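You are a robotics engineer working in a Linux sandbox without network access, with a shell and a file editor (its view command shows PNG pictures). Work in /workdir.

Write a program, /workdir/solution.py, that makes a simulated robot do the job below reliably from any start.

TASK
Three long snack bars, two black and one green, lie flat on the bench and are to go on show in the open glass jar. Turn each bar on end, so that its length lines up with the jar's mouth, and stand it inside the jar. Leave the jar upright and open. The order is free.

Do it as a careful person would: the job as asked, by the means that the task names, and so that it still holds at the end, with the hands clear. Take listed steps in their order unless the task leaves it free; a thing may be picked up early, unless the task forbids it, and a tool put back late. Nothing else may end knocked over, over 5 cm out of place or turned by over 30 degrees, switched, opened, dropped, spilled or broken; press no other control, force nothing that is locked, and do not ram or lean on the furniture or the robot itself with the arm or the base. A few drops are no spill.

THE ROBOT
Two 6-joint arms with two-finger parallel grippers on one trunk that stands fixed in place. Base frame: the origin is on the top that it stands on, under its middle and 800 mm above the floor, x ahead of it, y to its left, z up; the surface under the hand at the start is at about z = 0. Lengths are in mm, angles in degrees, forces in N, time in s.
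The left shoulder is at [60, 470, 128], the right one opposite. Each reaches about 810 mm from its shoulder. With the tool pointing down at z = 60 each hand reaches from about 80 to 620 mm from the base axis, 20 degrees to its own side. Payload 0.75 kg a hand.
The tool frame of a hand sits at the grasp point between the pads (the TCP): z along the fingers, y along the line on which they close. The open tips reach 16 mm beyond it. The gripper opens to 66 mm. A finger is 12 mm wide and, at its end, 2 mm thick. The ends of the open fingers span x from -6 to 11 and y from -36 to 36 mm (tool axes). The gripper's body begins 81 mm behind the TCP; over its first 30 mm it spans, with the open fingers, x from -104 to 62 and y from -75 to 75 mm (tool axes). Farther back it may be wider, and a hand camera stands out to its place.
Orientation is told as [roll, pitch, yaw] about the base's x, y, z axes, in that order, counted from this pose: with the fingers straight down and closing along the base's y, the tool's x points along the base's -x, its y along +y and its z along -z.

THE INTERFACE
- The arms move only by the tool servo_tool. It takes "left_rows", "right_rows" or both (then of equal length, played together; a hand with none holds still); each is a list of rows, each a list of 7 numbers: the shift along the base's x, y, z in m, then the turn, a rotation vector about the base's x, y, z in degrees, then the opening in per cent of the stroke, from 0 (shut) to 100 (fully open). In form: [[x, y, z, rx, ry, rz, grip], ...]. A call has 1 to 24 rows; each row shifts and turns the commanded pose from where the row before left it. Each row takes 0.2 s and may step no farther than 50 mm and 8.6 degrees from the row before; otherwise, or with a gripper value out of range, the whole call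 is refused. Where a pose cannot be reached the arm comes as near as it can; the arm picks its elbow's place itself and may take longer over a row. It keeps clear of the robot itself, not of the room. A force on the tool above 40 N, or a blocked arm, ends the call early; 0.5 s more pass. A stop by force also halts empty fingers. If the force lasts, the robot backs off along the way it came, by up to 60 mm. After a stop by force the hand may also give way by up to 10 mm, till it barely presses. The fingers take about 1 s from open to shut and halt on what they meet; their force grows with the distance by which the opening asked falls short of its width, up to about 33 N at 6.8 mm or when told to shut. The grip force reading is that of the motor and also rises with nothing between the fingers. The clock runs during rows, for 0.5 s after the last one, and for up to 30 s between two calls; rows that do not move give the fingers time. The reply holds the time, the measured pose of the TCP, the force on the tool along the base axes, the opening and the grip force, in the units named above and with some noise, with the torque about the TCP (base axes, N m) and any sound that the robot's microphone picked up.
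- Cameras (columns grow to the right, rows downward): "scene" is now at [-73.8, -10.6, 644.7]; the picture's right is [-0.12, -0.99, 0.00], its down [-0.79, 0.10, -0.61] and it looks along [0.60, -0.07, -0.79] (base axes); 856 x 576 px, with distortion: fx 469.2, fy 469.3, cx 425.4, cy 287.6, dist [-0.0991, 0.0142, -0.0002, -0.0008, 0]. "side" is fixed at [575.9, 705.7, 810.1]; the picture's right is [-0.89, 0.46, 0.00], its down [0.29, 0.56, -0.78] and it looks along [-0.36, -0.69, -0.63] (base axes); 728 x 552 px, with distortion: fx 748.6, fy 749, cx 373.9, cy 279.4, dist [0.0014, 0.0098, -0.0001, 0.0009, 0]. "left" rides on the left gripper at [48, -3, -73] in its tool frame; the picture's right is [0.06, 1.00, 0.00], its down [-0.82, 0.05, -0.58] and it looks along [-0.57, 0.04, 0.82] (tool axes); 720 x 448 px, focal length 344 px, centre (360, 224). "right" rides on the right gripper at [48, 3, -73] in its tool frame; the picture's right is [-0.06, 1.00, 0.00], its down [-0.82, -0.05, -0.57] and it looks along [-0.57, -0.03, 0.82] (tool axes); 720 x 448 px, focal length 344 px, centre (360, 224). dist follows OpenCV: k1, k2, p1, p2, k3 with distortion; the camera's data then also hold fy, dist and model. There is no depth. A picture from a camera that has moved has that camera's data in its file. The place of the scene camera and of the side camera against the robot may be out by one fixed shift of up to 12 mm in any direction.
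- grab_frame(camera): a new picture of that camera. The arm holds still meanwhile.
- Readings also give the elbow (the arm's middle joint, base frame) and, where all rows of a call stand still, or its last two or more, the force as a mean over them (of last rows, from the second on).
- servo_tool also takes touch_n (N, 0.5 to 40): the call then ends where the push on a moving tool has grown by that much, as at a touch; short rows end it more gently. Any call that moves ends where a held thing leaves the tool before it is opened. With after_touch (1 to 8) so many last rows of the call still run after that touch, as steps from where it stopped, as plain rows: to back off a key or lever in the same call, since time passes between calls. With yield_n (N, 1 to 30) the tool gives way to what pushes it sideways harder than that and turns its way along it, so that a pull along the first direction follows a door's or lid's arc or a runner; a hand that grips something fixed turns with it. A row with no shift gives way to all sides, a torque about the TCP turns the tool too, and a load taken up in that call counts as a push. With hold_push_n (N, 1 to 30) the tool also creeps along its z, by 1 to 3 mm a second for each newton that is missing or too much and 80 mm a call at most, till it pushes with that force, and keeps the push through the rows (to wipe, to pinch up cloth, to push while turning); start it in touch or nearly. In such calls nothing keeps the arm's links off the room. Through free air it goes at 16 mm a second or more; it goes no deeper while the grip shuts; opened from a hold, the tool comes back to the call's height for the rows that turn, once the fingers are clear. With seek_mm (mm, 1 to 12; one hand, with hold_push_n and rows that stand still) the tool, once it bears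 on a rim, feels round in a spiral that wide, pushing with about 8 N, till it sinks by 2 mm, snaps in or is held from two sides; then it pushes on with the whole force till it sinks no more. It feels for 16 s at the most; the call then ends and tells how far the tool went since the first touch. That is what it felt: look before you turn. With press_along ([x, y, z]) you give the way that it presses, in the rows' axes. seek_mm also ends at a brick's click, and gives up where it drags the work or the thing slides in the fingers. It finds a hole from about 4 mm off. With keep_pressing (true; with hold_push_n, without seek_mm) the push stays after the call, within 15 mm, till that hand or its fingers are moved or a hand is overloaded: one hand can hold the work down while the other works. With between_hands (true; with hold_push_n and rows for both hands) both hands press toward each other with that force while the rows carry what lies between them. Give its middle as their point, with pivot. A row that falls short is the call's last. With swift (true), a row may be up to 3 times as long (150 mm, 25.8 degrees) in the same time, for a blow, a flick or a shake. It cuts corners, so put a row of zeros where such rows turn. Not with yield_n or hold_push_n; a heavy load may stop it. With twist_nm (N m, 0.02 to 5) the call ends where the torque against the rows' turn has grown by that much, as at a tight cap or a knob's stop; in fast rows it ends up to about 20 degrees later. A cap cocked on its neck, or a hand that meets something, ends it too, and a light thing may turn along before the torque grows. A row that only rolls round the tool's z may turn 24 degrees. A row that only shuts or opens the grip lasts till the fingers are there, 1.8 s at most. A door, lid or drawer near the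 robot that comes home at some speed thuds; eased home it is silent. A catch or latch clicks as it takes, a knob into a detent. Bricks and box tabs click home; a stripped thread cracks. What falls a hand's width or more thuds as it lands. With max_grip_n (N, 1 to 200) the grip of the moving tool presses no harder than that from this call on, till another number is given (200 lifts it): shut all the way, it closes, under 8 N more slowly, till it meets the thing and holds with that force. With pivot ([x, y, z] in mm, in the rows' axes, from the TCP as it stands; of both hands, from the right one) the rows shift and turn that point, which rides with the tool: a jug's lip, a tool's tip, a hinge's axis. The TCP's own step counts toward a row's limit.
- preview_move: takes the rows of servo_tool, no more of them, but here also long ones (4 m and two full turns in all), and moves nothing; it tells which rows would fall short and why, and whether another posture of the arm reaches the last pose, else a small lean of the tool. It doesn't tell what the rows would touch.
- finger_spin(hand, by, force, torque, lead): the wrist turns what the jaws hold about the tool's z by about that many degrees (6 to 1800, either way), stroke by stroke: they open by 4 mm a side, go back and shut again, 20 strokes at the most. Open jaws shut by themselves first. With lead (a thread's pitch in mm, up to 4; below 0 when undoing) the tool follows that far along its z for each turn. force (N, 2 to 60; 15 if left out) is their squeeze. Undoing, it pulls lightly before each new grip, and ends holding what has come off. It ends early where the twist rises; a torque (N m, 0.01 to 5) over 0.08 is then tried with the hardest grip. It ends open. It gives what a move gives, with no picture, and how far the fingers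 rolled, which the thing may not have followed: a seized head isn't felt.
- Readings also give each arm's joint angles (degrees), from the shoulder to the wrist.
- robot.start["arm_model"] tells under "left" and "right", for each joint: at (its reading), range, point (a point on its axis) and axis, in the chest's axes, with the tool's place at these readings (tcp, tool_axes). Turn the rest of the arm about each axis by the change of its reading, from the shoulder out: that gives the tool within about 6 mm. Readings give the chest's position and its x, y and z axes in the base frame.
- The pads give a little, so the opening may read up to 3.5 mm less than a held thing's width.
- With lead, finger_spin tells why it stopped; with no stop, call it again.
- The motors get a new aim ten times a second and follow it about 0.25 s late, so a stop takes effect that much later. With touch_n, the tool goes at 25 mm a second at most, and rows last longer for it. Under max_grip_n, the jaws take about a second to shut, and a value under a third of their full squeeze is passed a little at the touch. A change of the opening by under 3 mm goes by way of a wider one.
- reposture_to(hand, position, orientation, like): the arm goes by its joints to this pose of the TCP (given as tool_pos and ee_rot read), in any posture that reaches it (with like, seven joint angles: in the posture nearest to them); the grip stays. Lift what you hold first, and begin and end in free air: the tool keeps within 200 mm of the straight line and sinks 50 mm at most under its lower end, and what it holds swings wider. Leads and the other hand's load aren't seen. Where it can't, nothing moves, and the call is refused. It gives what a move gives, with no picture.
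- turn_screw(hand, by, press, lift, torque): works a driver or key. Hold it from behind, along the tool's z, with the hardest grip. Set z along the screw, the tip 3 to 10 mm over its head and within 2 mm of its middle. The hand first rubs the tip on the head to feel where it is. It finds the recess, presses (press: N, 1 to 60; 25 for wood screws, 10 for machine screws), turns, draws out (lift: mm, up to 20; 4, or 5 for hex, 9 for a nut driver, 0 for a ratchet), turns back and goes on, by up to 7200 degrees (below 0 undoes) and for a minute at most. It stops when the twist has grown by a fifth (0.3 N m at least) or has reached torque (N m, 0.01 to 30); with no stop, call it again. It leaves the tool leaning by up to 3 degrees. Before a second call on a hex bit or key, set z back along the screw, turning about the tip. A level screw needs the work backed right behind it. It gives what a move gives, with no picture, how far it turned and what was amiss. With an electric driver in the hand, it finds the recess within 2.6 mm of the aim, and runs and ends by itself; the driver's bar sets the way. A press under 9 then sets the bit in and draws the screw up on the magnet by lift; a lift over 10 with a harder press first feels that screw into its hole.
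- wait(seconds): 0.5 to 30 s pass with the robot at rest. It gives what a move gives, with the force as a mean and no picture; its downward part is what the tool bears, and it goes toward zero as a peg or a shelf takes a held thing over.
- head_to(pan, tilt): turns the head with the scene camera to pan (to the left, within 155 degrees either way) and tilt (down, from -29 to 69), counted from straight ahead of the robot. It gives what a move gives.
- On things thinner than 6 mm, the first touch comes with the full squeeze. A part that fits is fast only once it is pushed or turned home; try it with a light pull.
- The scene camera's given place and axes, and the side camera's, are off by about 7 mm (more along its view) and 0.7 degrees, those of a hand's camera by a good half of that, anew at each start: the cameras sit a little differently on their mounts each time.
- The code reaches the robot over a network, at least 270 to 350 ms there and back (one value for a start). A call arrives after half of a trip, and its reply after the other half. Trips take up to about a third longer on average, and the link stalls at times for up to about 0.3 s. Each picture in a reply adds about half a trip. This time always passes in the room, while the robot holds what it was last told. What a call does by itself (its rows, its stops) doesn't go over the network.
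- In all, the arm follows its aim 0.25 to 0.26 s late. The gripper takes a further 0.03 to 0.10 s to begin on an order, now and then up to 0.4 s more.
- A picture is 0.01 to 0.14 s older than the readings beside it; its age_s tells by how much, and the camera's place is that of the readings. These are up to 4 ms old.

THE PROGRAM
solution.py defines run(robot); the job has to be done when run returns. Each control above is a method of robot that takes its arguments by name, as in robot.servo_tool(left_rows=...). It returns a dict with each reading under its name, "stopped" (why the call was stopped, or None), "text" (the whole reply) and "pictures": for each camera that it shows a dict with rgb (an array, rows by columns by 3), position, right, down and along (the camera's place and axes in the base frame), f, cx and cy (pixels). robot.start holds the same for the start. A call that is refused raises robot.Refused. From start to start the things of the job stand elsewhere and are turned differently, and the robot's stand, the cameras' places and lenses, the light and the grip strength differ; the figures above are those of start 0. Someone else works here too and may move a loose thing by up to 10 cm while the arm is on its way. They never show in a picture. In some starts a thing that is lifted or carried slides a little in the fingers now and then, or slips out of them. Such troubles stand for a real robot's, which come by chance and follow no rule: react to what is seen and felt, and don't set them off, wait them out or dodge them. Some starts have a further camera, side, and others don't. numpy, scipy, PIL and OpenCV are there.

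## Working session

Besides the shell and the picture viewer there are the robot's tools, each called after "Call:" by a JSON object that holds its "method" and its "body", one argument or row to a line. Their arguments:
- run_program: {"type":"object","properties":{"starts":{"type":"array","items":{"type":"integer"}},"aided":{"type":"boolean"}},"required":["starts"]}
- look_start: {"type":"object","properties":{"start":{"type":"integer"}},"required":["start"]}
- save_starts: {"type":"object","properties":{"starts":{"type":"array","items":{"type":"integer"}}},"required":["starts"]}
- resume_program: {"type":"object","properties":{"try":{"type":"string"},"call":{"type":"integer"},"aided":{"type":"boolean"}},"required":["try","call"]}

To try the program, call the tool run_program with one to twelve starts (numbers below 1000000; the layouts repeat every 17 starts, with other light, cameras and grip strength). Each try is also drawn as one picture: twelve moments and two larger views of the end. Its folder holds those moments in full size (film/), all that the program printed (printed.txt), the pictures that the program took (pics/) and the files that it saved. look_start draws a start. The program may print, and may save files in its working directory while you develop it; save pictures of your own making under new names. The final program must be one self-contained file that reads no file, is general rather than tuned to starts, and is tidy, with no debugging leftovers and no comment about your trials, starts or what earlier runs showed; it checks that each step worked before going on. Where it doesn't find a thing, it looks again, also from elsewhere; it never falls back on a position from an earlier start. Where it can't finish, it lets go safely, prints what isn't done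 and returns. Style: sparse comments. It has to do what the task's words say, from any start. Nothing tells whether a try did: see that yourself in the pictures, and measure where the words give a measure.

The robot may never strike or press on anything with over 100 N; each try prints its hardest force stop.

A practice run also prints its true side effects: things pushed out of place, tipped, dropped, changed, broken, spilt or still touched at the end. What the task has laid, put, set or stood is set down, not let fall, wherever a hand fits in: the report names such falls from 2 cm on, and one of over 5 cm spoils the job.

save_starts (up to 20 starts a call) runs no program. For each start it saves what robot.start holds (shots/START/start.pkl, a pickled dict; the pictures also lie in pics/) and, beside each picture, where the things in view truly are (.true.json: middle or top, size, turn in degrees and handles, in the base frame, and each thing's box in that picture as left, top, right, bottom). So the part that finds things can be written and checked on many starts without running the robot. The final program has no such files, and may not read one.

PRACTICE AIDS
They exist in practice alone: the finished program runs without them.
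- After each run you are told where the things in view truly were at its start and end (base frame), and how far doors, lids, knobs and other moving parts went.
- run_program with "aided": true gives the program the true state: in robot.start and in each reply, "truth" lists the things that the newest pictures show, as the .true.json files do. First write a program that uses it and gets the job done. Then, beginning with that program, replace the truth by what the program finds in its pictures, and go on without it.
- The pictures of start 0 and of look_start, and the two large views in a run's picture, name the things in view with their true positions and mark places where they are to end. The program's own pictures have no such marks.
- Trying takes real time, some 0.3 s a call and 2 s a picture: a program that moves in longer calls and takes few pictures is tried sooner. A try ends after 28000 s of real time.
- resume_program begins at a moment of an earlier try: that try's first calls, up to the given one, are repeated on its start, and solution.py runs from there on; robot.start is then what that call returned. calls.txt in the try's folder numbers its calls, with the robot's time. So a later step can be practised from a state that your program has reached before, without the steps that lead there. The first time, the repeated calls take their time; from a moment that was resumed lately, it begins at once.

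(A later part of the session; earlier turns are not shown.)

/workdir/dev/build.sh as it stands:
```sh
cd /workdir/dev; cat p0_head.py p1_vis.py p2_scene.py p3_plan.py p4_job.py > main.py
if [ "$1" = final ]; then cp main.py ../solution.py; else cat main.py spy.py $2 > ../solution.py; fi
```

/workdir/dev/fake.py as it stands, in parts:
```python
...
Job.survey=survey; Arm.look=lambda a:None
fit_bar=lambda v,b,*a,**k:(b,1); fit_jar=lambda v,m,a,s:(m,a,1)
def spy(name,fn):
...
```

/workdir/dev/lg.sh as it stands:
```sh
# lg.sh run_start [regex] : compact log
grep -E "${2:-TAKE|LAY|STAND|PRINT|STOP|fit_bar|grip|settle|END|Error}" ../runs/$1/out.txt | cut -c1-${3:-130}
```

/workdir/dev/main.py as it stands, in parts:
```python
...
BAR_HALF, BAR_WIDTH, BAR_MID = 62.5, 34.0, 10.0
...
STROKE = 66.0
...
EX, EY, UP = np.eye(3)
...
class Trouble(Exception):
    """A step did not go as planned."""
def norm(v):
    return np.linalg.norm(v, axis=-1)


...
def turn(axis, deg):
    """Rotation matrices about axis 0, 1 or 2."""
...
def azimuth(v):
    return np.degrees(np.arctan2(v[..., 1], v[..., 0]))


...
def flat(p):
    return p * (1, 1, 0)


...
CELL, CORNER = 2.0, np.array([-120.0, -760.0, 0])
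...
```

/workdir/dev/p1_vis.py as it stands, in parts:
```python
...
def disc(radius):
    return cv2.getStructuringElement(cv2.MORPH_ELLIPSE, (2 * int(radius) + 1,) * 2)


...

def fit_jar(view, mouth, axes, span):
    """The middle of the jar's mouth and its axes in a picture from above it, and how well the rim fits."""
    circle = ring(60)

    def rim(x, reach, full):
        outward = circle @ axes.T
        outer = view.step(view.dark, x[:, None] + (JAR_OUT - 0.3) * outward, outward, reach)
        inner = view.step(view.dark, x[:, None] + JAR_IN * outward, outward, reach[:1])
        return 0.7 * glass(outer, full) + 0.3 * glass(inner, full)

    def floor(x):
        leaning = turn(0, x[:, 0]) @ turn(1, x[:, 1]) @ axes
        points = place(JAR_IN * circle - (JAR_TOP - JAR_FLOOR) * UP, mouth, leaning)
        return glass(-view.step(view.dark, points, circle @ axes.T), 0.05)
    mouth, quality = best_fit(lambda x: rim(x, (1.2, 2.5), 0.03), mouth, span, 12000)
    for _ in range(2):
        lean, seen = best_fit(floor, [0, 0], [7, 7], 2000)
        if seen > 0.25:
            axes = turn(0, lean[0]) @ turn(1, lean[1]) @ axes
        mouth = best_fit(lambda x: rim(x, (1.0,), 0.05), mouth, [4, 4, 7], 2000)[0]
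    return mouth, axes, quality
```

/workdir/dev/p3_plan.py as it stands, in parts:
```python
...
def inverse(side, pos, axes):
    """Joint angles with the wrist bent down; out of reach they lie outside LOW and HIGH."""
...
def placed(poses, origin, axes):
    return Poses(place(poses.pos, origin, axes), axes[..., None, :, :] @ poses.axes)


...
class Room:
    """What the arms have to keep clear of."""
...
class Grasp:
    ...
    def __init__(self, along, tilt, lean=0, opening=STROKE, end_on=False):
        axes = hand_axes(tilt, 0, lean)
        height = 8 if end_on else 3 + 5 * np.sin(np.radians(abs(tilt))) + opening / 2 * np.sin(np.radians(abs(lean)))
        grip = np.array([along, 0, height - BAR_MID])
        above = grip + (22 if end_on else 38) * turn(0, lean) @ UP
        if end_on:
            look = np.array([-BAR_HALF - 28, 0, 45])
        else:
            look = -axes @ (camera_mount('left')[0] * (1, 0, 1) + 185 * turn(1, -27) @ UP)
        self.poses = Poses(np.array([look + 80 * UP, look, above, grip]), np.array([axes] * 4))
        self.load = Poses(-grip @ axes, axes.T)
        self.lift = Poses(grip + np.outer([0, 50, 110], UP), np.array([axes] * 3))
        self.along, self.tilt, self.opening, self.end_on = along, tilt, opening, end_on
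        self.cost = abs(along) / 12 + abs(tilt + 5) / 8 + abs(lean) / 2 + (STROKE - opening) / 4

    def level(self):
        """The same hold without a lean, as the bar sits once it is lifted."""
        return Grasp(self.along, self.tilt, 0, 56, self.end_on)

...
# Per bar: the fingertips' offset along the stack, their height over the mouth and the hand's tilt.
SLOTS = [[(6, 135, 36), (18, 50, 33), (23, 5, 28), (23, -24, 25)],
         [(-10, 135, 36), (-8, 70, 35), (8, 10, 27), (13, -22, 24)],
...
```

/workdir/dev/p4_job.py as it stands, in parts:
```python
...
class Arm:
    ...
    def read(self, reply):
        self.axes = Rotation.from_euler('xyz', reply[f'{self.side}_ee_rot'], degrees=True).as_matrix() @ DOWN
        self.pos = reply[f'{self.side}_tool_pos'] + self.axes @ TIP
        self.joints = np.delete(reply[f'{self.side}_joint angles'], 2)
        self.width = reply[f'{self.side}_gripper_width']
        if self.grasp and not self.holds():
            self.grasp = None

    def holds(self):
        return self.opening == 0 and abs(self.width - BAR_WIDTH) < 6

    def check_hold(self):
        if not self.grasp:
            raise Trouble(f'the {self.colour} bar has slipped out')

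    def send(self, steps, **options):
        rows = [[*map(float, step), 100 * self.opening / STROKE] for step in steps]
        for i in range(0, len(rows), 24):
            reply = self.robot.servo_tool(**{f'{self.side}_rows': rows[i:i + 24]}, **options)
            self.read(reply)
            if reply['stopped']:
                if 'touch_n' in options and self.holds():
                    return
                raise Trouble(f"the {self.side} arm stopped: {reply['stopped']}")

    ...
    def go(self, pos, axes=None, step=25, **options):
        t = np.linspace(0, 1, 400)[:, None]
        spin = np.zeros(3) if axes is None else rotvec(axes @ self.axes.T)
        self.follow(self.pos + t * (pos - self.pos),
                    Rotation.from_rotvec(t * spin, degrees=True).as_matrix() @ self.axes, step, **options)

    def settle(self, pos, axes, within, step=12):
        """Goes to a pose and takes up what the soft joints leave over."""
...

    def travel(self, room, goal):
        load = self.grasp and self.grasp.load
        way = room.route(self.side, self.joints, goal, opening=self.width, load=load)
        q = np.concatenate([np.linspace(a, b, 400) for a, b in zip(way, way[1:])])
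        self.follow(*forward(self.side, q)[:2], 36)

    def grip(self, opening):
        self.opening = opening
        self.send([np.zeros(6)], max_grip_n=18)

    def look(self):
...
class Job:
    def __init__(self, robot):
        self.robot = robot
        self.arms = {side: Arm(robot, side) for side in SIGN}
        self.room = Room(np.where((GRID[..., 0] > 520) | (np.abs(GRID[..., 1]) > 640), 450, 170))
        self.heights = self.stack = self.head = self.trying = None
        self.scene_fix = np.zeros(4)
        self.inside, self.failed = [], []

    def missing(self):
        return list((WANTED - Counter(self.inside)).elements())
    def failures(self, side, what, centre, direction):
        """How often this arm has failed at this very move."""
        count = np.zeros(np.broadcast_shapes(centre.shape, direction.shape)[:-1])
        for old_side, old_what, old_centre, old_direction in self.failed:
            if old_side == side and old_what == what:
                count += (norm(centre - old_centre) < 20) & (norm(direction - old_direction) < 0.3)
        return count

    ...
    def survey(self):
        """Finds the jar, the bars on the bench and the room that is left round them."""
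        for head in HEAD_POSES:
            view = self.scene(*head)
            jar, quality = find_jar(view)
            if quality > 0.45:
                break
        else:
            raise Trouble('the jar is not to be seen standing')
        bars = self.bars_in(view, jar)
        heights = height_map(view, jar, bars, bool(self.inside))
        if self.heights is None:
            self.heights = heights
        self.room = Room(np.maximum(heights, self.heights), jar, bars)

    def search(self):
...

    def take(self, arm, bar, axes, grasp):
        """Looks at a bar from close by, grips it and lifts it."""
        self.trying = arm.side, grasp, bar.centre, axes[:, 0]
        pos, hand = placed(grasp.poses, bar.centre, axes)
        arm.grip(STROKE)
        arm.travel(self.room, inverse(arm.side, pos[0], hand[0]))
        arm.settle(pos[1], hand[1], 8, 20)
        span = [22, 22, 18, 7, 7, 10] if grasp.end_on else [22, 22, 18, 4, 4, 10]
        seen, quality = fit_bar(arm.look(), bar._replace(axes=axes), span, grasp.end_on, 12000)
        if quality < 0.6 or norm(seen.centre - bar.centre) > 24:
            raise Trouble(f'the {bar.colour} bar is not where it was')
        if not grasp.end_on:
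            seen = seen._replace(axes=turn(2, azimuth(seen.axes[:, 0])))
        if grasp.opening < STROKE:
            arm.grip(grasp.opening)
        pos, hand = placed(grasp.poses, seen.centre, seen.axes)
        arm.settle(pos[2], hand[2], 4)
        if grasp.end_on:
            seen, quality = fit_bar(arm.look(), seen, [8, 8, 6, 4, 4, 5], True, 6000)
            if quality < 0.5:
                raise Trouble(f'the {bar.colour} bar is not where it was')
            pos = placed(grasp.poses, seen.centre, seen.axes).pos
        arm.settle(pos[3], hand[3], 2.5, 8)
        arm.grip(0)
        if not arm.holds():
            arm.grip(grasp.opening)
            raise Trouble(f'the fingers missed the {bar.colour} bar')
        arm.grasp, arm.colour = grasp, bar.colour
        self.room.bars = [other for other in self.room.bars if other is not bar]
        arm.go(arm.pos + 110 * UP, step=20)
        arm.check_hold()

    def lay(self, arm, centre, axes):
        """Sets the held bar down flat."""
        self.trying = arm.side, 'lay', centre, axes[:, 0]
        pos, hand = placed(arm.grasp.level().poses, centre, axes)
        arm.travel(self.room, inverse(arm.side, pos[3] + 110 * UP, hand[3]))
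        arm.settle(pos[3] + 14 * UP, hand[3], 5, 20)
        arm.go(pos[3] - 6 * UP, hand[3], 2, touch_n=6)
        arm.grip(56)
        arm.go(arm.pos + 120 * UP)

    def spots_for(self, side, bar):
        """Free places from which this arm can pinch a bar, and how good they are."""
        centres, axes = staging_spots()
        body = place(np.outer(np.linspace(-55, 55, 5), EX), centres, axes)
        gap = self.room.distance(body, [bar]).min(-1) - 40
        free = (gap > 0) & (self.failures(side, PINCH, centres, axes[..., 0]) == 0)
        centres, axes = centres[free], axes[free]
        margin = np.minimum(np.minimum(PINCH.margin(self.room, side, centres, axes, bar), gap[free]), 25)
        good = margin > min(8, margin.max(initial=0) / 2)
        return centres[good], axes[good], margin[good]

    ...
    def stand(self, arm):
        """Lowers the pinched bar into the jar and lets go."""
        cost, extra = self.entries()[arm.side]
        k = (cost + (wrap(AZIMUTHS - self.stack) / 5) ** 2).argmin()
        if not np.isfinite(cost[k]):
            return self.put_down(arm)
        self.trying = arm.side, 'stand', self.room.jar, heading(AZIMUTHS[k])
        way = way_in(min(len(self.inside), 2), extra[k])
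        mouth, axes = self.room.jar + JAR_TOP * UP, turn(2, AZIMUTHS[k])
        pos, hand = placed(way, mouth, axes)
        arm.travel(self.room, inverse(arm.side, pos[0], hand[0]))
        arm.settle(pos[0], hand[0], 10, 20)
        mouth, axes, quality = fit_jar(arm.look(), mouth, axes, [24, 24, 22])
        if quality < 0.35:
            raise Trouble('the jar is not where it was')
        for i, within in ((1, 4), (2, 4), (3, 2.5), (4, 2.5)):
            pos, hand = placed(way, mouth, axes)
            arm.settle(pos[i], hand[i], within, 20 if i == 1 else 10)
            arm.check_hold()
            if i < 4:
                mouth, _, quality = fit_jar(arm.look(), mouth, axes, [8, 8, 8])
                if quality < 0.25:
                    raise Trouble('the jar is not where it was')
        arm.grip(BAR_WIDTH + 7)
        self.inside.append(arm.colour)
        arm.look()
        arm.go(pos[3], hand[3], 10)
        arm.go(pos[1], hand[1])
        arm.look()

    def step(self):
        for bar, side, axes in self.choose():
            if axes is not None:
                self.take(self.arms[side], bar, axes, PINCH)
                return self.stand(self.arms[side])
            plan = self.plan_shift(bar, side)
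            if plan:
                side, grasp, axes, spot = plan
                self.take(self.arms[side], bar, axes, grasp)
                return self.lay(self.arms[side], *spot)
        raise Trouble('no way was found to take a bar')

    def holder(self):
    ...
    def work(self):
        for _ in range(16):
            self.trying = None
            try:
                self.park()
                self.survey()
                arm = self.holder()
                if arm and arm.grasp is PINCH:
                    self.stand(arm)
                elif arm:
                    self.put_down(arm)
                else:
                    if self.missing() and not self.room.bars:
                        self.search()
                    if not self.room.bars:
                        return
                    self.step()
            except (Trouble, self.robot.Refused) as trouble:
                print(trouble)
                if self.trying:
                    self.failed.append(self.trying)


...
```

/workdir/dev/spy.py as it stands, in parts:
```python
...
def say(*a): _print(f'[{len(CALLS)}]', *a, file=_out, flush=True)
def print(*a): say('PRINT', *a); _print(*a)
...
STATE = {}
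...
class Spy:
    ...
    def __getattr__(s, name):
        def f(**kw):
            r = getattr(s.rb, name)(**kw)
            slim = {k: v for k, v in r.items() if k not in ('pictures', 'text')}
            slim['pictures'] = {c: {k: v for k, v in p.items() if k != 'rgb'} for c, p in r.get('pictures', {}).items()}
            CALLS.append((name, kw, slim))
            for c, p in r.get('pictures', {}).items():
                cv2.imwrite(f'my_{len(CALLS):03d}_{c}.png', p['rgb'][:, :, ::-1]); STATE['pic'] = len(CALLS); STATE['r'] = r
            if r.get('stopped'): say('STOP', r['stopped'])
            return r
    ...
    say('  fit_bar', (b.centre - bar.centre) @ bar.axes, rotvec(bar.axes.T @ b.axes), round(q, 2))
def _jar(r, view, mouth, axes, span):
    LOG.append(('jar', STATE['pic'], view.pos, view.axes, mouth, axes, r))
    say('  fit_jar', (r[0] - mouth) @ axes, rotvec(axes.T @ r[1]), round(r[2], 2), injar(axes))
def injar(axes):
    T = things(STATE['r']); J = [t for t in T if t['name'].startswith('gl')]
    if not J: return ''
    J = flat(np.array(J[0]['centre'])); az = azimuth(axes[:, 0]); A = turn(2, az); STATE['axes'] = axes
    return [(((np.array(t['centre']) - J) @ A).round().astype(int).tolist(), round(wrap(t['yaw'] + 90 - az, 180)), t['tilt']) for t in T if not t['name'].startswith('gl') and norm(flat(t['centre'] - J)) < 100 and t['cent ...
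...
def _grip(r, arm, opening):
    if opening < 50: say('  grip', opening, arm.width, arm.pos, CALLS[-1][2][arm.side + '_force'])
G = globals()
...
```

```bash
cd /workdir/dev
python3 - <<'EOF'
s=open('p3_plan.py').read()
a=s.index('SLOTS = ['); b=s.index('STEEP')
s=s[:a]+'''SLOTS = [[(6, 135, 36), (18, 50, 33), (24, 5, 28), (29, -37, 25)],
         [(-10, 135, 36), (-8, 70, 35), (6, 10, 26), (15, -30, 20)],
         [(-22, 135, 36), (-22, 60, 35), (-12, 15, 27), (-1, -23, 19)]]
'''+s[b:]
s=s.replace("""        height = 8 if end_on else 3 + 5 * np.sin(np.radians(abs(tilt))) + opening / 2 * np.sin(np.radians(abs(lean)))
""","""        height = 8 if end_on else 1 + 5 * np.sin(np.radians(abs(tilt))) + opening / 2 * np.sin(np.radians(abs(lean)))
""")
open('p3_plan.py','w').write(s)
s=open('p4_job.py').read()
a=s.index('    def take('); b=s.index('    def spots_for')
s=s[:a]+'''    def take(self, arm, bar, axes, grasp):
        """Looks at a bar from close by, grips it and lifts it."""
        self.trying = arm.side, grasp, bar.centre, axes[:, 0]
        planned, hand = placed(grasp.poses, bar.centre, axes)
        arm.grip(STROKE)
        arm.travel(self.room, inverse(arm.side, planned[0], hand[0]))
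        arm.settle(planned[1], hand[1], 8, 20)
        seen, quality = fit_bar(arm.look(), bar._replace(axes=axes), [46, 46, 28, 9, 9, 13], grasp.end_on, 60000)
        if not grasp.end_on:
            seen = seen._replace(axes=turn(2, azimuth(seen.axes[:, 0])))
        pos, hand = placed(grasp.poses, seen.centre, seen.axes)
        # An offset that shows a second time is the arm's own error.
        if quality < 0.45 or norm(pos[3] - planned[3]) > (42 if self.failures(*self.trying) else 30):
            raise Trouble(f'the {bar.colour} bar is not where it was')
        if grasp.opening < STROKE:
            arm.grip(grasp.opening)
        arm.settle(pos[2], hand[2], 4)
        if grasp.end_on:
            seen, quality = fit_bar(arm.look(), seen, [9, 9, 7, 4, 5, 5], True, 8000)
            if quality < 0.4:
                raise Trouble(f'the {bar.colour} bar is not where it was')
            arm.settle(placed(grasp.poses, seen.centre, seen.axes).pos[3], hand[3], 2.5, 8)
        else:
            arm.touch_down(pos[3], hand[3], 8)
        arm.grip(0)
        if not arm.holds():
            arm.grip(grasp.opening)
            raise Trouble(f'the fingers missed the {bar.colour} bar')
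        arm.grasp, arm.colour = grasp, bar.colour
        self.room.bars = [other for other in self.room.bars if other is not bar]
        arm.go(arm.pos + 110 * UP, step=20)
        arm.check_hold()

    def lay(self, arm, centre, axes):
        """Sets the held bar down flat."""
        self.trying = arm.side, 'lay', centre, axes[:, 0]
        pos, hand = placed(arm.grasp.level().poses, centre, axes)
        arm.travel(self.room, inverse(arm.side, pos[3] + 110 * UP, hand[3]))
        arm.settle(pos[3] + 50 * UP, hand[3], 6, 20)
        arm.touch_down(pos[3], hand[3], 14, 28)
        arm.grip(56)
        arm.go(arm.pos + 120 * UP)

'''+s[b:]
s=s.replace('''    def travel(self''','''    def touch_down(self, pos, axes, beyond, before=14):
        """Sinks to a pose and a little farther, unless it meets something first."""
        self.go(pos + before * UP, axes, 8)
        self.go(pos - beyond * UP, axes, 2, touch_n=6)

    def travel(self''')
s=s.replace("if 'touch_n' in options and self.holds():","if 'touch_n' in options:")
s=s.replace('''        for i, within in ((1, 4), (2, 4), (3, 2.5), (4, 2.5)):
            pos, hand = placed(way, mouth, axes)
            arm.settle(pos[i], hand[i], within, 20 if i == 1 else 10)
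            arm.check_hold()
            if i < 4:
                mouth, _, quality = fit_jar(arm.look(), mouth, axes, [8, 8, 8])
                if quality < 0.25:
                    raise Trouble('the jar is not where it was')
        arm.grip(BAR_WIDTH + 7)
''','''        for i, within, step in ((1, 4, 20), (2, 4, 10), (3, 2.5, 10)):
            pos, hand = placed(way, mouth, axes)
            arm.settle(pos[i], hand[i], within, step)
            mouth, _, quality = fit_jar(arm.look(), mouth, axes, [8, 8, 8])
            if quality < 0.25:
                raise Trouble('the jar is not where it was')
        pos, hand = placed(way, mouth, axes)
        arm.touch_down(pos[4], hand[4], 0, 12)
        arm.check_hold()
        arm.look()
        arm.grip(BAR_WIDTH + 5)
''')
s=s.replace("fit_jar(arm.look(), mouth, axes, [24, 24, 22])","fit_jar(arm.look(), mouth, axes, [34, 34, 28], 40000)")
s=s.replace('''        self.room = Room(np.maximum(heights, self.heights), jar, bars)
''','''        heights = np.maximum(heights, self.heights)
        shrunk = ndimage.grey_erosion(heights, footprint=disc(self.squeeze / CELL))
        self.room = Room(np.where(heights > 75, heights, shrunk), jar, bars)
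''')
s=s.replace("        self.inside, self.failed = [], []\n","        self.inside, self.failed = [], []\n        self.squeeze = 0  # how far the hand may reach into the margin round low things\n")
s=s.replace('''        raise Trouble('no way was found to take a bar')
''','''        self.squeeze += 6
        raise Trouble('no way was found to take a bar')
''')
s=s.replace('''        for _ in range(16):
            self.trying = None
''','''        for _ in range(20):
            if self.squeeze > 12:
                return
            self.trying = None
''')
open('p4_job.py','w').write(s)
s=open('p1_vis.py').read()
s=s.replace("def fit_jar(view, mouth, axes, span):","def fit_jar(view, mouth, axes, span, tries=8000):").replace("mouth, span, 12000)","mouth, span, tries)")
open('p1_vis.py','w').write(s)
s=open('spy.py').read()
s=s.replace("def _jar(r, view, mouth, axes, span):","def _jar(r, view, mouth, axes, span, tries=0):")
s=s.replace("if r.get('stopped'): say('STOP', r['stopped'])","if r.get('stopped'): say('STOP', 'touch' if 'as much as was asked' in r['stopped'] else r['stopped'])")
s=s.replace("""    if opening < 50: say(""","""    if 30 < opening < 50: say('  released from', injar(STATE['axes']) if 'axes' in STATE else '')
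    if opening < 50: say(""")
open('spy.py','w').write(s)
s=open('fake.py').read()
s=s.replace("fit_jar=lambda v,m,a,s:(m,a,1)","fit_jar=lambda v,m,a,*s:(m,a,1)")
open('fake.py','w').write(s)
EOF
sh build.sh && timeout 560 python3 fake.py 1 2 3 11
```

```text
1 OK 568 10 l:b S220 r:b(0,-5,66) >[ 290. -120.]@75 l:b S220 l:g(42,-25,66) >[290. 200.]@0 l:g S220
2 OK 642 13 r:b S10 r:b(0,-5,66) >[ 370. -280.]@135 r:b S10 l:g(0,-5,66) >[130. 160.]@-60 r:g S10
3 OK 531 7 r:g S0 r:b S0 r:b(0,-25,66) >[ 450. -360.]@150 r:b S0
11 OK 724 18 r:b(0,15,66) >[ 410. -400.]@-45 r:b S0 r:b(0,-5,66) >[ 290. -280.]@-30 r:b S0 l:g(0,-5,66) >[290.  40.]@-150 r:g S0
```

Call:
{"method": "run_program", "body": {
  "starts": [0,1,2,3,6,7,8,9],
  "aided": true
}}

```text
start 0: the program ran to its end; ended at 361 s after 149 calls; force stops 0; side effects: none; picture: runs/018_start0/film.png
truly, at the start (base frame, mm): sesame bar middle [213.0, -105.0, 10.0], turned -85.0 degrees; glass storage jar middle [394.0, -43.0, 82.0], turned 170.0 degrees; pea stick pack middle [247.0, 219.0, 10.0], turned -143.0 degrees; sesame bar middle [293.0, -361.0, 10.0], turned 106.0 degrees; stock card middle [586.0, 530.0, 430.0], turned -90.0 degrees; purple tub lid middle [370.0, 364.0, 64.0], turned -90.0 degrees; green tub lid middle [230.0, 364.0, 64.0], turned -90.0 degrees; ink pad middle [606.0, 375.0, 438.0], turned -90.0 degrees; sweet scoop middle [300.0, 499.0, 21.0], turned 2.0 degrees; tub with the purple lid middle [370.0, 364.0, 33.0], turned -90.0 degrees; tub with the green lid middle [230.0, 364.0, 33.0], turned -90.0 degrees; tongs middle [326.0, 590.0, 15.0], turned 0.0 degrees; spray bottle middle [440.0, 750.0, 135.0], turned 0.0 degrees; tub with the white lid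 middle [606.0, 220.0, 463.0], turned -90.0 degrees; white tub lid middle [606.0, 220.0, 494.0], turned -90.0 degrees; steel mixing bowl middle [580.0, 394.0, 40.0], turned -90.0 degrees
truly, at the end (base frame, mm): sesame bar middle [414.0, -28.0, 66.0], turned 111.0 degrees; glass storage jar middle [389.0, -37.0, 82.0], turned 173.0 degrees; pea stick pack middle [402.0, -56.0, 65.0], turned -73.0 degrees; sesame bar middle [390.0, -21.0, 66.0], turned -72.0 degrees; stock card middle [586.0, 530.0, 430.0], turned -90.0 degrees; ink pad middle [606.0, 375.0, 438.0], turned -90.0 degrees; purple tub lid middle [370.0, 364.0, 64.0], turned -90.0 degrees; green tub lid middle [230.0, 364.0, 64.0], turned -90.0 degrees; shop scale middle [370.0, -630.0, 210.0], turned -90.0 degrees; sweet scoop middle [300.0, 499.0, 21.0], turned 2.0 degrees; tub with the purple lid middle [370.0, 364.0, 33.0], turned -90.0 degrees; tub with the green lid middle [230.0, 364.0, 33.0], turned -90.0 degrees; tongs middle [326.0, 590.0, 15.0], turned 0.0 degrees; shop scale tare button middle [226.0, -690.0, 64.0], slid to -0.0 (shut 0.0, open 2.0); tub with the white lid middle [606.0, 220.0, 463.0], turned -90.0 degrees; spray bottle middle [440.0, 750.0, 135.0], turned 0.0 degrees
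truly, parts that move: shop scale tare button slides from 0 (shut) to 2 (open) mm: -0 at the start, -0 to -0 on the way, -0 at the end; top drawer slides from 0 (shut) to 695 (open) mm: 0 at the start, 0 to 0 on the way, 0 at the end; second drawer slides from 0 (shut) to 695 (open) mm: 0 at the start, 0 to 0 on the way, 0 at the end; spray bottle trigger turns from 0 (shut) to 20 (open) degrees: -0 at the start, -0 to -0 on the way, -0 at the end

start 1: the program ran to its end; ended at 502 s after 193 calls; force stops 0; side effects: none; picture: runs/018_start1/film.png
truly, at the start (base frame, mm): sesame bar middle [52.0, -145.0, 10.0], turned 167.0 degrees; glass storage jar middle [157.0, 33.0, 82.0], turned 129.0 degrees; pea stick pack middle [221.0, 281.0, 10.0], turned -141.0 degrees; sesame bar middle [272.0, -243.0, 10.0], turned -15.0 degrees; purple tub lid middle [376.0, 435.0, 64.0], turned -77.0 degrees; green tub lid middle [244.0, 357.0, 64.0], turned -74.0 degrees; ink pad middle [606.0, 475.0, 438.0], turned -90.0 degrees; tub with the purple lid middle [376.0, 435.0, 33.0], turned -77.0 degrees; tub with the green lid middle [244.0, 357.0, 33.0], turned -74.0 degrees; sweet scoop middle [243.0, 565.0, 21.0], turned 2.0 degrees; stock card middle [586.0, 630.0, 430.0], turned -90.0 degrees; steel mixing bowl middle [524.0, 460.0, 40.0], turned -90.0 degrees; tub with the white lid middle [606.0, 320.0, 463.0], turned -90.0 degrees; tongs middle [326.0, 690.0, 15.0], turned 0.0 degrees; spray bottle trigger middle [404.0, 850.0, 225.0], turned to -0.0 degrees (shut 0.0, open 20.0)
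truly, at the end (base frame, mm): sesame bar middle [154.0, 47.0, 58.0], turned -106.0 degrees; glass storage jar middle [156.0, 37.0, 82.0], turned 130.0 degrees; pea stick pack middle [188.0, 33.0, 69.0], turned -84.0 degrees; sesame bar middle [137.0, 22.0, 65.0], turned 127.0 degrees; ink pad middle [606.0, 475.0, 438.0], turned -90.0 degrees; shop scale middle [370.0, -530.0, 210.0], turned -90.0 degrees; purple tub lid middle [376.0, 435.0, 64.0], turned -77.0 degrees; green tub lid middle [243.0, 366.0, 64.0], turned -75.0 degrees; stock card middle [586.0, 630.0, 430.0], turned -90.0 degrees; shop scale tare button middle [226.0, -590.0, 64.0], slid to -0.0 (shut 0.0, open 2.0); tub with the purple lid middle [376.0, 435.0, 33.0], turned -77.0 degrees; tub with the white lid middle [606.0, 320.0, 463.0], turned -90.0 degrees; tub with the green lid middle [243.0, 366.0, 33.0], turned -75.0 degrees; sweet scoop middle [243.0, 565.0, 21.0], turned 2.0 degrees; steel mixing bowl middle [524.0, 460.0, 40.0], turned -90.0 degrees; tongs middle [326.0, 690.0, 15.0], turned 0.0 degrees
truly, parts that move: spray bottle trigger turns from 0 (shut) to 20 (open) degrees: -0 at the start, -0 to -0 on the way, -0 at the end; shop scale tare button slides from 0 (shut) to 2 (open) mm: -0 at the start, -0 to -0 on the way, -0 at the end; power key of the label printer slides from 0 (shut) to 2 (open) mm: -0 at the start, -0 to -0 on the way, -0 at the end; green sweets key of the label printer slides from 0 (shut) to 2 (open) mm: -0 at the start, -0 to -0 on the way, -0 at the end; lid of the label printer turns from 0 (shut) to 105 (open) degrees: -0 at the start, -0 to -0 on the way, -0 at the end; left bench cupboard door turns from 0 (shut) to 108 (open) degrees: 0 at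 the start, 0 to 0 on the way, 0 at the end; top drawer slides from 0 (shut) to 695 (open) mm: 0 at the start, 0 to 0 on the way, 0 at the end; second drawer slides from 0 (shut) to 695 (open) mm: 0 at the start, 0 to 0 on the way, 0 at the end
the fingers missed the green bar
the fingers missed the green bar
the fingers missed the green bar
the left arm stopped: stopped in row 4 (left hand): the held thing left the tool; the commanded pose is now the measured one
the fingers missed the green bar

start 2: the program ran to its end; ended at 505 s after 189 calls; force stops 0; side effects: none; picture: runs/018_start2/film.png
truly, at the start (base frame, mm): sesame bar middle [254.0, -228.0, 10.0], turned -78.0 degrees; glass storage jar middle [422.0, -32.0, 82.0], turned -68.0 degrees; pea stick pack middle [162.0, 171.0, 10.0], turned 128.0 degrees; sesame bar middle [353.0, -355.0, 10.0], turned -11.0 degrees; purple tub lid middle [370.0, 374.0, 64.0], turned -90.0 degrees; green tub lid middle [230.0, 374.0, 64.0], turned -90.0 degrees; ink pad middle [606.0, 375.0, 438.0], turned -90.0 degrees; spray bottle trigger middle [403.0, 750.0, 225.0], turned to -0.0 degrees (shut 0.0, open 20.0); sweet scoop middle [300.0, 509.0, 21.0], turned 2.0 degrees; tub with the purple lid middle [370.0, 374.0, 33.0], turned -90.0 degrees; tub with the green lid middle [230.0, 374.0, 33.0], turned -90.0 degrees; tongs middle [326.0, 590.0, 15.0], turned 0.0 degrees; spray bottle middle [440.0, 750.0, 135.0], turned 0.0 degrees; tub with the white lid middle [606.0, 220.0, 463.0], turned -90.0 degrees; white tub lid middle [606.0, 220.0, 494.0], turned -90.0 degrees; steel mixing bowl middle [580.0, 404.0, 40.0], turned -90.0 degrees
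truly, at the end (base frame, mm): sesame bar middle [424.0, -25.0, 66.0], turned 121.0 degrees; glass storage jar middle [423.0, -33.0, 82.0], turned -69.0 degrees; pea stick pack middle [403.0, -32.0, 66.0], turned 121.0 degrees; sesame bar middle [442.0, -15.0, 66.0], turned -59.0 degrees; purple tub lid middle [370.0, 374.0, 64.0], turned -90.0 degrees; ink pad middle [606.0, 375.0, 438.0], turned -90.0 degrees; green tub lid middle [230.0, 374.0, 64.0], turned -90.0 degrees; shop scale middle [370.0, -630.0, 210.0], turned -90.0 degrees; sweet scoop middle [300.0, 509.0, 21.0], turned 2.0 degrees; tub with the purple lid middle [370.0, 374.0, 33.0], turned -90.0 degrees; tub with the green lid middle [230.0, 374.0, 33.0], turned -90.0 degrees; tongs middle [326.0, 590.0, 15.0], turned 0.0 degrees; shop scale tare button middle [226.0, -690.0, 64.0], slid to -0.0 (shut 0.0, open 2.0); tub with the white lid middle [606.0, 220.0, 463.0], turned -90.0 degrees; spray bottle middle [440.0, 750.0, 135.0], turned 0.0 degrees; white tub lid middle [606.0, 220.0, 494.0], turned -90.0 degrees
truly, parts that move: spray bottle trigger turns from 0 (shut) to 20 (open) degrees: -0 at the start, -0 to -0 on the way, -0 at the end; shop scale tare button slides from 0 (shut) to 2 (open) mm: -0 at the start, -0 to -0 on the way, -0 at the end; top drawer slides from 0 (shut) to 695 (open) mm: 0 at the start, 0 to 0 on the way, 0 at the end; second drawer slides from 0 (shut) to 695 (open) mm: 0 at the start, 0 to 0 on the way, 0 at the end
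the right arm stopped: stopped in row 6 (right hand): the held thing left the tool; the commanded pose is now the measured one
the left arm stopped: stopped in row 6 (left hand): the held thing left the tool; the commanded pose is now the measured one

start 3: the program ran to its end; ended at 305 s after 123 calls; force stops 0; side effects: none; picture: runs/018_start3/film.png
truly, at the start (base frame, mm): sesame bar middle [126.0, -337.0, 10.0], turned 52.0 degrees; glass storage jar middle [206.0, -105.0, 82.0], turned 22.0 degrees; pea stick pack middle [313.0, 64.0, 10.0], turned -147.0 degrees; sesame bar middle [342.0, -365.0, 10.0], turned 147.0 degrees; stock card middle [586.0, 530.0, 430.0], turned -90.0 degrees; spray bottle trigger middle [403.0, 750.0, 225.0], turned to -0.0 degrees (shut 0.0, open 20.0); sweet scoop middle [300.0, 411.0, 21.0], turned 2.0 degrees; ink pad middle [606.0, 375.0, 438.0], turned -90.0 degrees; green tub lid middle [230.0, 276.0, 64.0], turned -90.0 degrees; purple tub lid middle [370.0, 276.0, 64.0], turned -90.0 degrees; tongs middle [326.0, 590.0, 15.0], turned 0.0 degrees; tub with the green lid middle [230.0, 276.0, 33.0], turned -90.0 degrees; tub with the purple lid middle [370.0, 276.0, 33.0], turned -90.0 degrees; spray bottle middle [440.0, 750.0, 135.0], turned 0.0 degrees; tub with the white lid middle [606.0, 220.0, 463.0], turned -90.0 degrees; white tub lid middle [606.0, 220.0, 494.0], turned -90.0 degrees
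truly, at the end (base frame, mm): sesame bar middle [199.0, -112.0, 60.0], turned -91.0 degrees; glass storage jar middle [206.0, -106.0, 82.0], turned 21.0 degrees; pea stick pack middle [227.0, -105.0, 64.0], turned -91.0 degrees; sesame bar middle [179.0, -105.0, 82.0], turned -94.0 degrees; stock card middle [586.0, 530.0, 430.0], turned -90.0 degrees; spray bottle trigger middle [403.0, 750.0, 225.0], turned to -0.0 degrees (shut 0.0, open 20.0); sweet scoop middle [300.0, 411.0, 21.0], turned 2.0 degrees; ink pad middle [606.0, 375.0, 438.0], turned -90.0 degrees; shop scale middle [370.0, -630.0, 210.0], turned -90.0 degrees; green tub lid middle [230.0, 276.0, 64.0], turned -90.0 degrees; purple tub lid middle [370.0, 276.0, 64.0], turned -90.0 degrees; tongs middle [326.0, 590.0, 15.0], turned 0.0 degrees; tub with the green lid middle [230.0, 276.0, 33.0], turned -90.0 degrees; tub with the purple lid middle [370.0, 276.0, 33.0], turned -90.0 degrees; shop scale tare button middle [226.0, -690.0, 64.0], slid to -0.0 (shut 0.0, open 2.0); spray bottle middle [440.0, 750.0, 135.0], turned 0.0 degrees
truly, parts that move: spray bottle trigger turns from 0 (shut) to 20 (open) degrees: -0 at the start, -0 to -0 on the way, -0 at the end; shop scale tare button slides from 0 (shut) to 2 (open) mm: -0 at the start, -0 to -0 on the way, -0 at the end; left bench cupboard door turns from 0 (shut) to 108 (open) degrees: 0 at the start, 0 to 0 on the way, 0 at the end

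start 6: the program ran to its end; ended at 359 s after 147 calls; force stops 0; side effects: none; picture: runs/018_start6/film.png
truly, at the start (base frame, mm): sesame bar middle [96.0, -187.0, 10.0], turned 89.0 degrees; glass storage jar middle [237.0, -28.0, 82.0], turned 117.0 degrees; pea stick pack middle [186.0, 197.0, 10.0], turned 6.0 degrees; sesame bar middle [460.0, -295.0, 10.0], turned 82.0 degrees; purple tub lid middle [370.0, 377.0, 64.0], turned -90.0 degrees; green tub lid middle [230.0, 377.0, 64.0], turned -90.0 degrees; stock card middle [586.0, 530.0, 430.0], turned -90.0 degrees; spray bottle trigger middle [403.0, 750.0, 225.0], turned to -0.0 degrees (shut 0.0, open 20.0); sweet scoop middle [300.0, 512.0, 21.0], turned 2.0 degrees; ink pad middle [606.0, 375.0, 438.0], turned -90.0 degrees; tub with the purple lid middle [370.0, 377.0, 33.0], turned -90.0 degrees; tub with the green lid middle [230.0, 377.0, 33.0], turned -90.0 degrees; tongs middle [326.0, 590.0, 15.0], turned 0.0 degrees; spray bottle middle [440.0, 750.0, 135.0], turned 0.0 degrees; rubber stamp middle [606.0, 680.0, 469.0], turned -90.0 degrees; steel mixing bowl middle [580.0, 407.0, 40.0], turned -90.0 degrees
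truly, at the end (base frame, mm): sesame bar middle [217.0, -27.0, 65.0], turned 132.0 degrees; glass storage jar middle [235.0, -22.0, 82.0], turned 96.0 degrees; pea stick pack middle [209.0, -42.0, 102.0], turned 123.0 degrees; sesame bar middle [241.0, -21.0, 54.0], turned -174.0 degrees; stock card middle [586.0, 530.0, 430.0], turned -90.0 degrees; purple tub lid middle [370.0, 377.0, 64.0], turned -90.0 degrees; ink pad middle [606.0, 375.0, 438.0], turned -90.0 degrees; green tub lid middle [230.0, 377.0, 64.0], turned -90.0 degrees; shop scale middle [370.0, -630.0, 210.0], turned -90.0 degrees; spray bottle trigger middle [403.0, 750.0, 225.0], turned to -0.0 degrees (shut 0.0, open 20.0); sweet scoop middle [300.0, 512.0, 21.0], turned 2.0 degrees; tub with the purple lid middle [370.0, 377.0, 33.0], turned -90.0 degrees; tub with the green lid middle [230.0, 377.0, 33.0], turned -90.0 degrees; tongs middle [326.0, 590.0, 15.0], turned 0.0 degrees; shop scale tare button middle [226.0, -690.0, 64.0], slid to -0.0 (shut 0.0, open 2.0); rubber stamp middle [606.0, 680.0, 469.0], turned -90.0 degrees
truly, parts that move: spray bottle trigger turns from 0 (shut) to 20 (open) degrees: -0 at the start, -0 to -0 on the way, -0 at the end; shop scale tare button slides from 0 (shut) to 2 (open) mm: -0 at the start, -0 to -0 on the way, -0 at the end; top drawer slides from 0 (shut) to 695 (open) mm: 0 at the start, 0 to 0 on the way, 0 at the end; second drawer slides from 0 (shut) to 695 (open) mm: 0 at the start, 0 to 0 on the way, 0 at the end
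the black bar is not where it was

start 7: the program ran to its end; ended at 327 s after 138 calls; force stops 0; side effects: none; picture: runs/018_start7/film.png
truly, at the start (base frame, mm): sesame bar middle [302.0, -176.0, 10.0], turned -82.0 degrees; glass storage jar middle [347.0, -39.0, 82.0], turned -15.0 degrees; pea stick pack middle [301.0, 180.0, 10.0], turned -45.0 degrees; sesame bar middle [322.0, -255.0, 10.0], turned 104.0 degrees; ink pad middle [606.0, 475.0, 438.0], turned -90.0 degrees; purple tub lid middle [370.0, 354.0, 64.0], turned -90.0 degrees; green tub lid middle [230.0, 354.0, 64.0], turned -90.0 degrees; sweet scoop middle [300.0, 489.0, 21.0], turned 2.0 degrees; tub with the purple lid middle [370.0, 354.0, 33.0], turned -90.0 degrees; tub with the green lid middle [230.0, 354.0, 33.0], turned -90.0 degrees; tub with the white lid middle [606.0, 320.0, 463.0], turned -90.0 degrees; white tub lid middle [606.0, 320.0, 494.0], turned -90.0 degrees; tongs middle [326.0, 690.0, 15.0], turned 0.0 degrees; spray bottle trigger middle [404.0, 850.0, 225.0], turned to -0.0 degrees (shut 0.0, open 20.0); steel mixing bowl middle [580.0, 384.0, 40.0], turned -90.0 degrees; shop scale middle [370.0, -530.0, 210.0], turned -90.0 degrees
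truly, at the end (base frame, mm): sesame bar middle [372.0, -53.0, 66.0], turned 63.0 degrees; glass storage jar middle [347.0, -39.0, 82.0], turned -15.0 degrees; pea stick pack middle [346.0, -27.0, 58.0], turned 97.0 degrees; sesame bar middle [317.0, -44.0, 68.0], turned -85.0 degrees; shop scale middle [370.0, -530.0, 210.0], turned -90.0 degrees; purple tub lid middle [370.0, 354.0, 64.0], turned -90.0 degrees; green tub lid middle [230.0, 354.0, 64.0], turned -90.0 degrees; shop scale tare button middle [226.0, -590.0, 64.0], slid to -0.0 (shut 0.0, open 2.0); sweet scoop middle [300.0, 489.0, 21.0], turned 2.0 degrees; tub with the purple lid middle [370.0, 354.0, 33.0], turned -90.0 degrees; tub with the green lid middle [230.0, 354.0, 33.0], turned -90.0 degrees; tongs middle [326.0, 690.0, 15.0], turned 0.0 degrees; power key of the label printer middle [280.0, -782.0, 89.0], slid to -0.0 (shut 0.0, open 2.0); spray bottle trigger middle [404.0, 850.0, 225.0], turned to -0.0 degrees (shut 0.0, open 20.0); steel mixing bowl middle [580.0, 384.0, 40.0], turned -90.0 degrees; green sweets key of the label printer middle [280.0, -820.0, 89.0], slid to -0.0 (shut 0.0, open 2.0)
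truly, parts that move: spray bottle trigger turns from 0 (shut) to 20 (open) degrees: -0 at the start, -0 to -0 on the way, -0 at the end; shop scale tare button slides from 0 (shut) to 2 (open) mm: -0 at the start, -0 to -0 on the way, -0 at the end; power key of the label printer slides from 0 (shut) to 2 (open) mm: -0 at the start, -0 to -0 on the way, -0 at the end; green sweets key of the label printer slides from 0 (shut) to 2 (open) mm: -0 at the start, -0 to -0 on the way, -0 at the end

start 8: the program ran to its end; ended at 395 s after 148 calls; force stops 1, the hardest at 40 N; side effects: none; picture: runs/018_start8/film.png
truly, at the start (base frame, mm): sesame bar middle [148.0, -268.0, 10.0], turned -167.0 degrees; glass storage jar middle [263.0, -160.0, 82.0], turned 127.0 degrees; pea stick pack middle [245.0, 13.0, 10.0], turned 156.0 degrees; sesame bar middle [432.0, -349.0, 10.0], turned -98.0 degrees; sweet scoop middle [300.0, 396.0, 21.0], turned 2.0 degrees; ink pad middle [606.0, 375.0, 438.0], turned -90.0 degrees; tongs middle [326.0, 590.0, 15.0], turned 0.0 degrees; purple tub lid middle [370.0, 261.0, 64.0], turned -90.0 degrees; green tub lid middle [230.0, 261.0, 64.0], turned -90.0 degrees; tub with the purple lid middle [370.0, 261.0, 33.0], turned -90.0 degrees; tub with the green lid middle [230.0, 261.0, 33.0], turned -90.0 degrees; spray bottle middle [440.0, 750.0, 135.0], turned 0.0 degrees; tub with the white lid middle [606.0, 220.0, 463.0], turned -90.0 degrees; white tub lid middle [606.0, 220.0, 494.0], turned -90.0 degrees; steel mixing bowl middle [580.0, 291.0, 40.0], turned -90.0 degrees; shop scale middle [370.0, -630.0, 210.0], turned -90.0 degrees
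truly, at the end (base frame, mm): sesame bar middle [267.0, -159.0, 65.0], turned -92.0 degrees; glass storage jar middle [264.0, -163.0, 82.0], turned 124.0 degrees; pea stick pack middle [245.0, -157.0, 64.0], turned -92.0 degrees; sesame bar middle [289.0, -162.0, 65.0], turned 88.0 degrees; ink pad middle [606.0, 375.0, 438.0], turned -90.0 degrees; shop scale middle [370.0, -630.0, 210.0], turned -90.0 degrees; sweet scoop middle [300.0, 396.0, 21.0], turned 2.0 degrees; shop scale tare button middle [226.0, -690.0, 64.0], slid to -0.0 (shut 0.0, open 2.0); purple tub lid middle [370.0, 261.0, 64.0], turned -90.0 degrees; tongs middle [326.0, 590.0, 15.0], turned 0.0 degrees; green tub lid middle [230.0, 261.0, 64.0], turned -90.0 degrees; tub with the white lid middle [606.0, 220.0, 463.0], turned -90.0 degrees; tub with the purple lid middle [370.0, 261.0, 33.0], turned -90.0 degrees; tub with the green lid middle [230.0, 261.0, 33.0], turned -90.0 degrees; white tub lid middle [606.0, 220.0, 494.0], turned -90.0 degrees; spray bottle middle [440.0, 750.0, 135.0], turned 0.0 degrees
truly, parts that move: shop scale tare button slides from 0 (shut) to 2 (open) mm: -0 at the start, -0 to -0 on the way, -0 at the end; top drawer slides from 0 (shut) to 695 (open) mm: 0 at the start, 0 to 0 on the way, 0 at the end; spray bottle trigger turns from 0 (shut) to 20 (open) degrees: -0 at the start, -0 to -0 on the way, -0 at the end
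the right arm stopped: stopped in row 1 (right hand): the force on the tool passed its limit at 40 N (the readings are from after the stop); the commanded pose is now the measured one
the fingers missed the green bar

start 9: the program ran to its end; ended at 366 s after 141 calls; force stops 0; side effects: none; picture: runs/018_start9/film.png
truly, at the start (base frame, mm): sesame bar middle [187.0, -222.0, 10.0], turned 98.0 degrees; glass storage jar middle [213.0, -105.0, 82.0], turned 18.0 degrees; pea stick pack middle [394.0, 85.0, 10.0], turned 109.0 degrees; sesame bar middle [390.0, -298.0, 10.0], turned -86.0 degrees; sweet scoop middle [300.0, 413.0, 21.0], turned 2.0 degrees; purple tub lid middle [370.0, 278.0, 64.0], turned -90.0 degrees; green tub lid middle [230.0, 278.0, 64.0], turned -90.0 degrees; tongs middle [326.0, 640.0, 15.0], turned 0.0 degrees; spray bottle trigger middle [404.0, 800.0, 225.0], turned to -0.0 degrees (shut 0.0, open 20.0); tub with the purple lid middle [370.0, 278.0, 33.0], turned -90.0 degrees; tub with the green lid middle [230.0, 278.0, 33.0], turned -90.0 degrees; tub with the white lid middle [606.0, 270.0, 463.0], turned -90.0 degrees; shop scale middle [370.0, -580.0, 210.0], turned -90.0 degrees; spray bottle middle [440.0, 800.0, 135.0], turned 0.0 degrees; steel mixing bowl middle [580.0, 308.0, 40.0], turned -90.0 degrees; shop scale tare button middle [226.0, -640.0, 64.0], slid to -0.0 (shut 0.0, open 2.0)
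truly, at the end (base frame, mm): sesame bar middle [204.0, -105.0, 78.0], turned -93.0 degrees; glass storage jar middle [212.0, -108.0, 82.0], turned 19.0 degrees; pea stick pack middle [185.0, -106.0, 105.0], turned 85.0 degrees; sesame bar middle [214.0, -108.0, 53.0], turned 84.0 degrees; shop scale middle [370.0, -580.0, 210.0], turned -90.0 degrees; shop scale tare button middle [226.0, -640.0, 64.0], slid to -0.0 (shut 0.0, open 2.0); sweet scoop middle [300.0, 413.0, 21.0], turned 2.0 degrees; purple tub lid middle [370.0, 278.0, 64.0], turned -90.0 degrees; green tub lid middle [230.0, 278.0, 64.0], turned -90.0 degrees; tub with the white lid middle [606.0, 270.0, 463.0], turned -90.0 degrees; spray bottle trigger middle [404.0, 800.0, 225.0], turned to -0.0 degrees (shut 0.0, open 20.0); tongs middle [326.0, 640.0, 15.0], turned 0.0 degrees; tub with the purple lid middle [370.0, 278.0, 33.0], turned -90.0 degrees; tub with the green lid middle [230.0, 278.0, 33.0], turned -90.0 degrees; power key of the label printer middle [280.0, -832.0, 89.0], slid to -0.0 (shut 0.0, open 2.0)
truly, parts that move: spray bottle trigger turns from 0 (shut) to 20 (open) degrees: -0 at the start, -0 to -0 on the way, -0 at the end; shop scale tare button slides from 0 (shut) to 2 (open) mm: -0 at the start, -0 to -0 on the way, -0 at the end; power key of the label printer slides from 0 (shut) to 2 (open) mm: -0 at the start, -0 to -0 on the way, -0 at the end
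the fingers missed the green bar
```

```bash
cd /workdir/dev && cat > land.sh <<'EOF'
# land.sh prefix : release pose and what lay in the jar afterwards (jar frame)
for d in ../runs/$1*; do echo "== $(basename $d)"; python3 - $d <<'E'
import sys,re
last=None
for l in open(sys.argv[1]+'/out.txt'):
    if 'released from' in l: print('  from',re.sub(r'[\[\](,]','',l.split('from')[1]).strip().replace(')',' |'),end='   => '); last=1
    elif 'truth' in l and last: print(re.sub(r'[\[\](,]','',l.split(')] ',1)[1]).strip().replace(')',' |')); last=None
E
done
EOF
sh land.sh 018
```

```text
== 018_start0
  from 11 1 89 9 74 |   => 25 11 67 40 77 |
  from 25 11 67 40 77 | -6 4 99 3 71 |   => 25 12 67 34 77 | 0 14 66 19 77 |
  from 25 12 67 29 76 | -7 -10 100 6 87 | 0 16 66 19 77 |   => 25 9 66 21 75 | 13 -19 65 17 72 | 1 16 66 18 75 |
== 018_start1
  from 18 -1 85 -3 77 |   => 24 -1 65 -3 73 |
  from -2 2 91 3 71 | 24 -1 65 -3 73 |   => -9 -6 56 -51 54 | 24 -1 65 -4 73 |
  from -9 -6 56 -51 54 | -16 6 101 2 70 | 24 -1 65 -4 73 |   => -5 -9 58 -56 58 | -22 24 69 -34 84 | 24 -1 65 -3 74 |
== 018_start2
  from 17 2 85 3 76 |   => 20 16 66 21 78 |
  from 2 1 97 5 75 | 20 16 66 21 78 |   => 2 6 66 21 76 | 21 16 66 21 77 |
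  from 2 6 66 21 76 | -18 -1 105 4 74 | 21 16 66 21 77 |   => 2 8 66 21 77 | -20 4 66 21 76 | 22 14 66 21 77 |
== 018_start3
  from 14 1 80 -1 77 |   => 21 1 64 -2 70 |
  from -3 2 90 -5 72 | 21 1 64 -2 70 |   => -8 -4 59 6 60 | 21 1 64 -1 70 |
  from -9 -4 59 6 60 | 21 1 64 -1 70 | -20 3 96 -5 70 |   => -7 -6 60 -1 60 | 21 1 64 -1 70 | -27 1 82 -4 76 |
== 018_start6
  from 14 -5 99 -3 78 |   => 0 0 52 -67 133 |
  from 8 -17 131 -2 74 | 0 0 52 -73 133 |   => -20 -6 64 51 66 | 4 1 53 -77 130 |
  from -18 -1 65 31 68 | -22 -1 126 -1 70 | 6 0 54 86 130 |   => -19 -2 65 32 68 | -29 -15 102 23 84 | 6 0 54 86 129 |
== 018_start7
  from 15 0 87 1 77 |   => 22 -14 66 -25 77 |
  from 22 -14 66 -25 77 | -9 -2 102 -1 69 |   => 25 -14 67 -22 79 | -8 3 59 -6 57 |
  from 25 -14 67 -22 79 | -8 3 59 -6 57 | -22 1 103 1 72 |   => 25 -14 66 -27 78 | -1 12 58 7 57 | -30 -5 68 5 82 |
== 018_start8
  from 20 -1 79 -1 78 |   => 24 2 65 0 73 |
  from 2 1 88 -4 76 | 24 2 65 0 73 |   => 3 4 65 -2 72 | 25 1 65 -2 73 |
  from 3 4 65 -2 72 | -20 2 95 -2 72 | 25 1 65 -2 73 |   => 3 4 65 -2 72 | -19 6 64 -2 70 | 25 1 65 -2 73 |
== 018_start9
  from 13 -2 80 2 75 |   => 0 0 51 -8 47 |
  from -8 1 90 -3 67 | 0 0 51 -7 47 |   => -16 3 77 -5 65 | 0 0 51 -7 47 |
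  from -8 3 78 -3 56 | -20 -1 110 2 69 | 2 0 53 -6 49 |   => -8 3 78 -3 57 | -27 2 105 -5 76 | 2 0 53 -6 49 |
```

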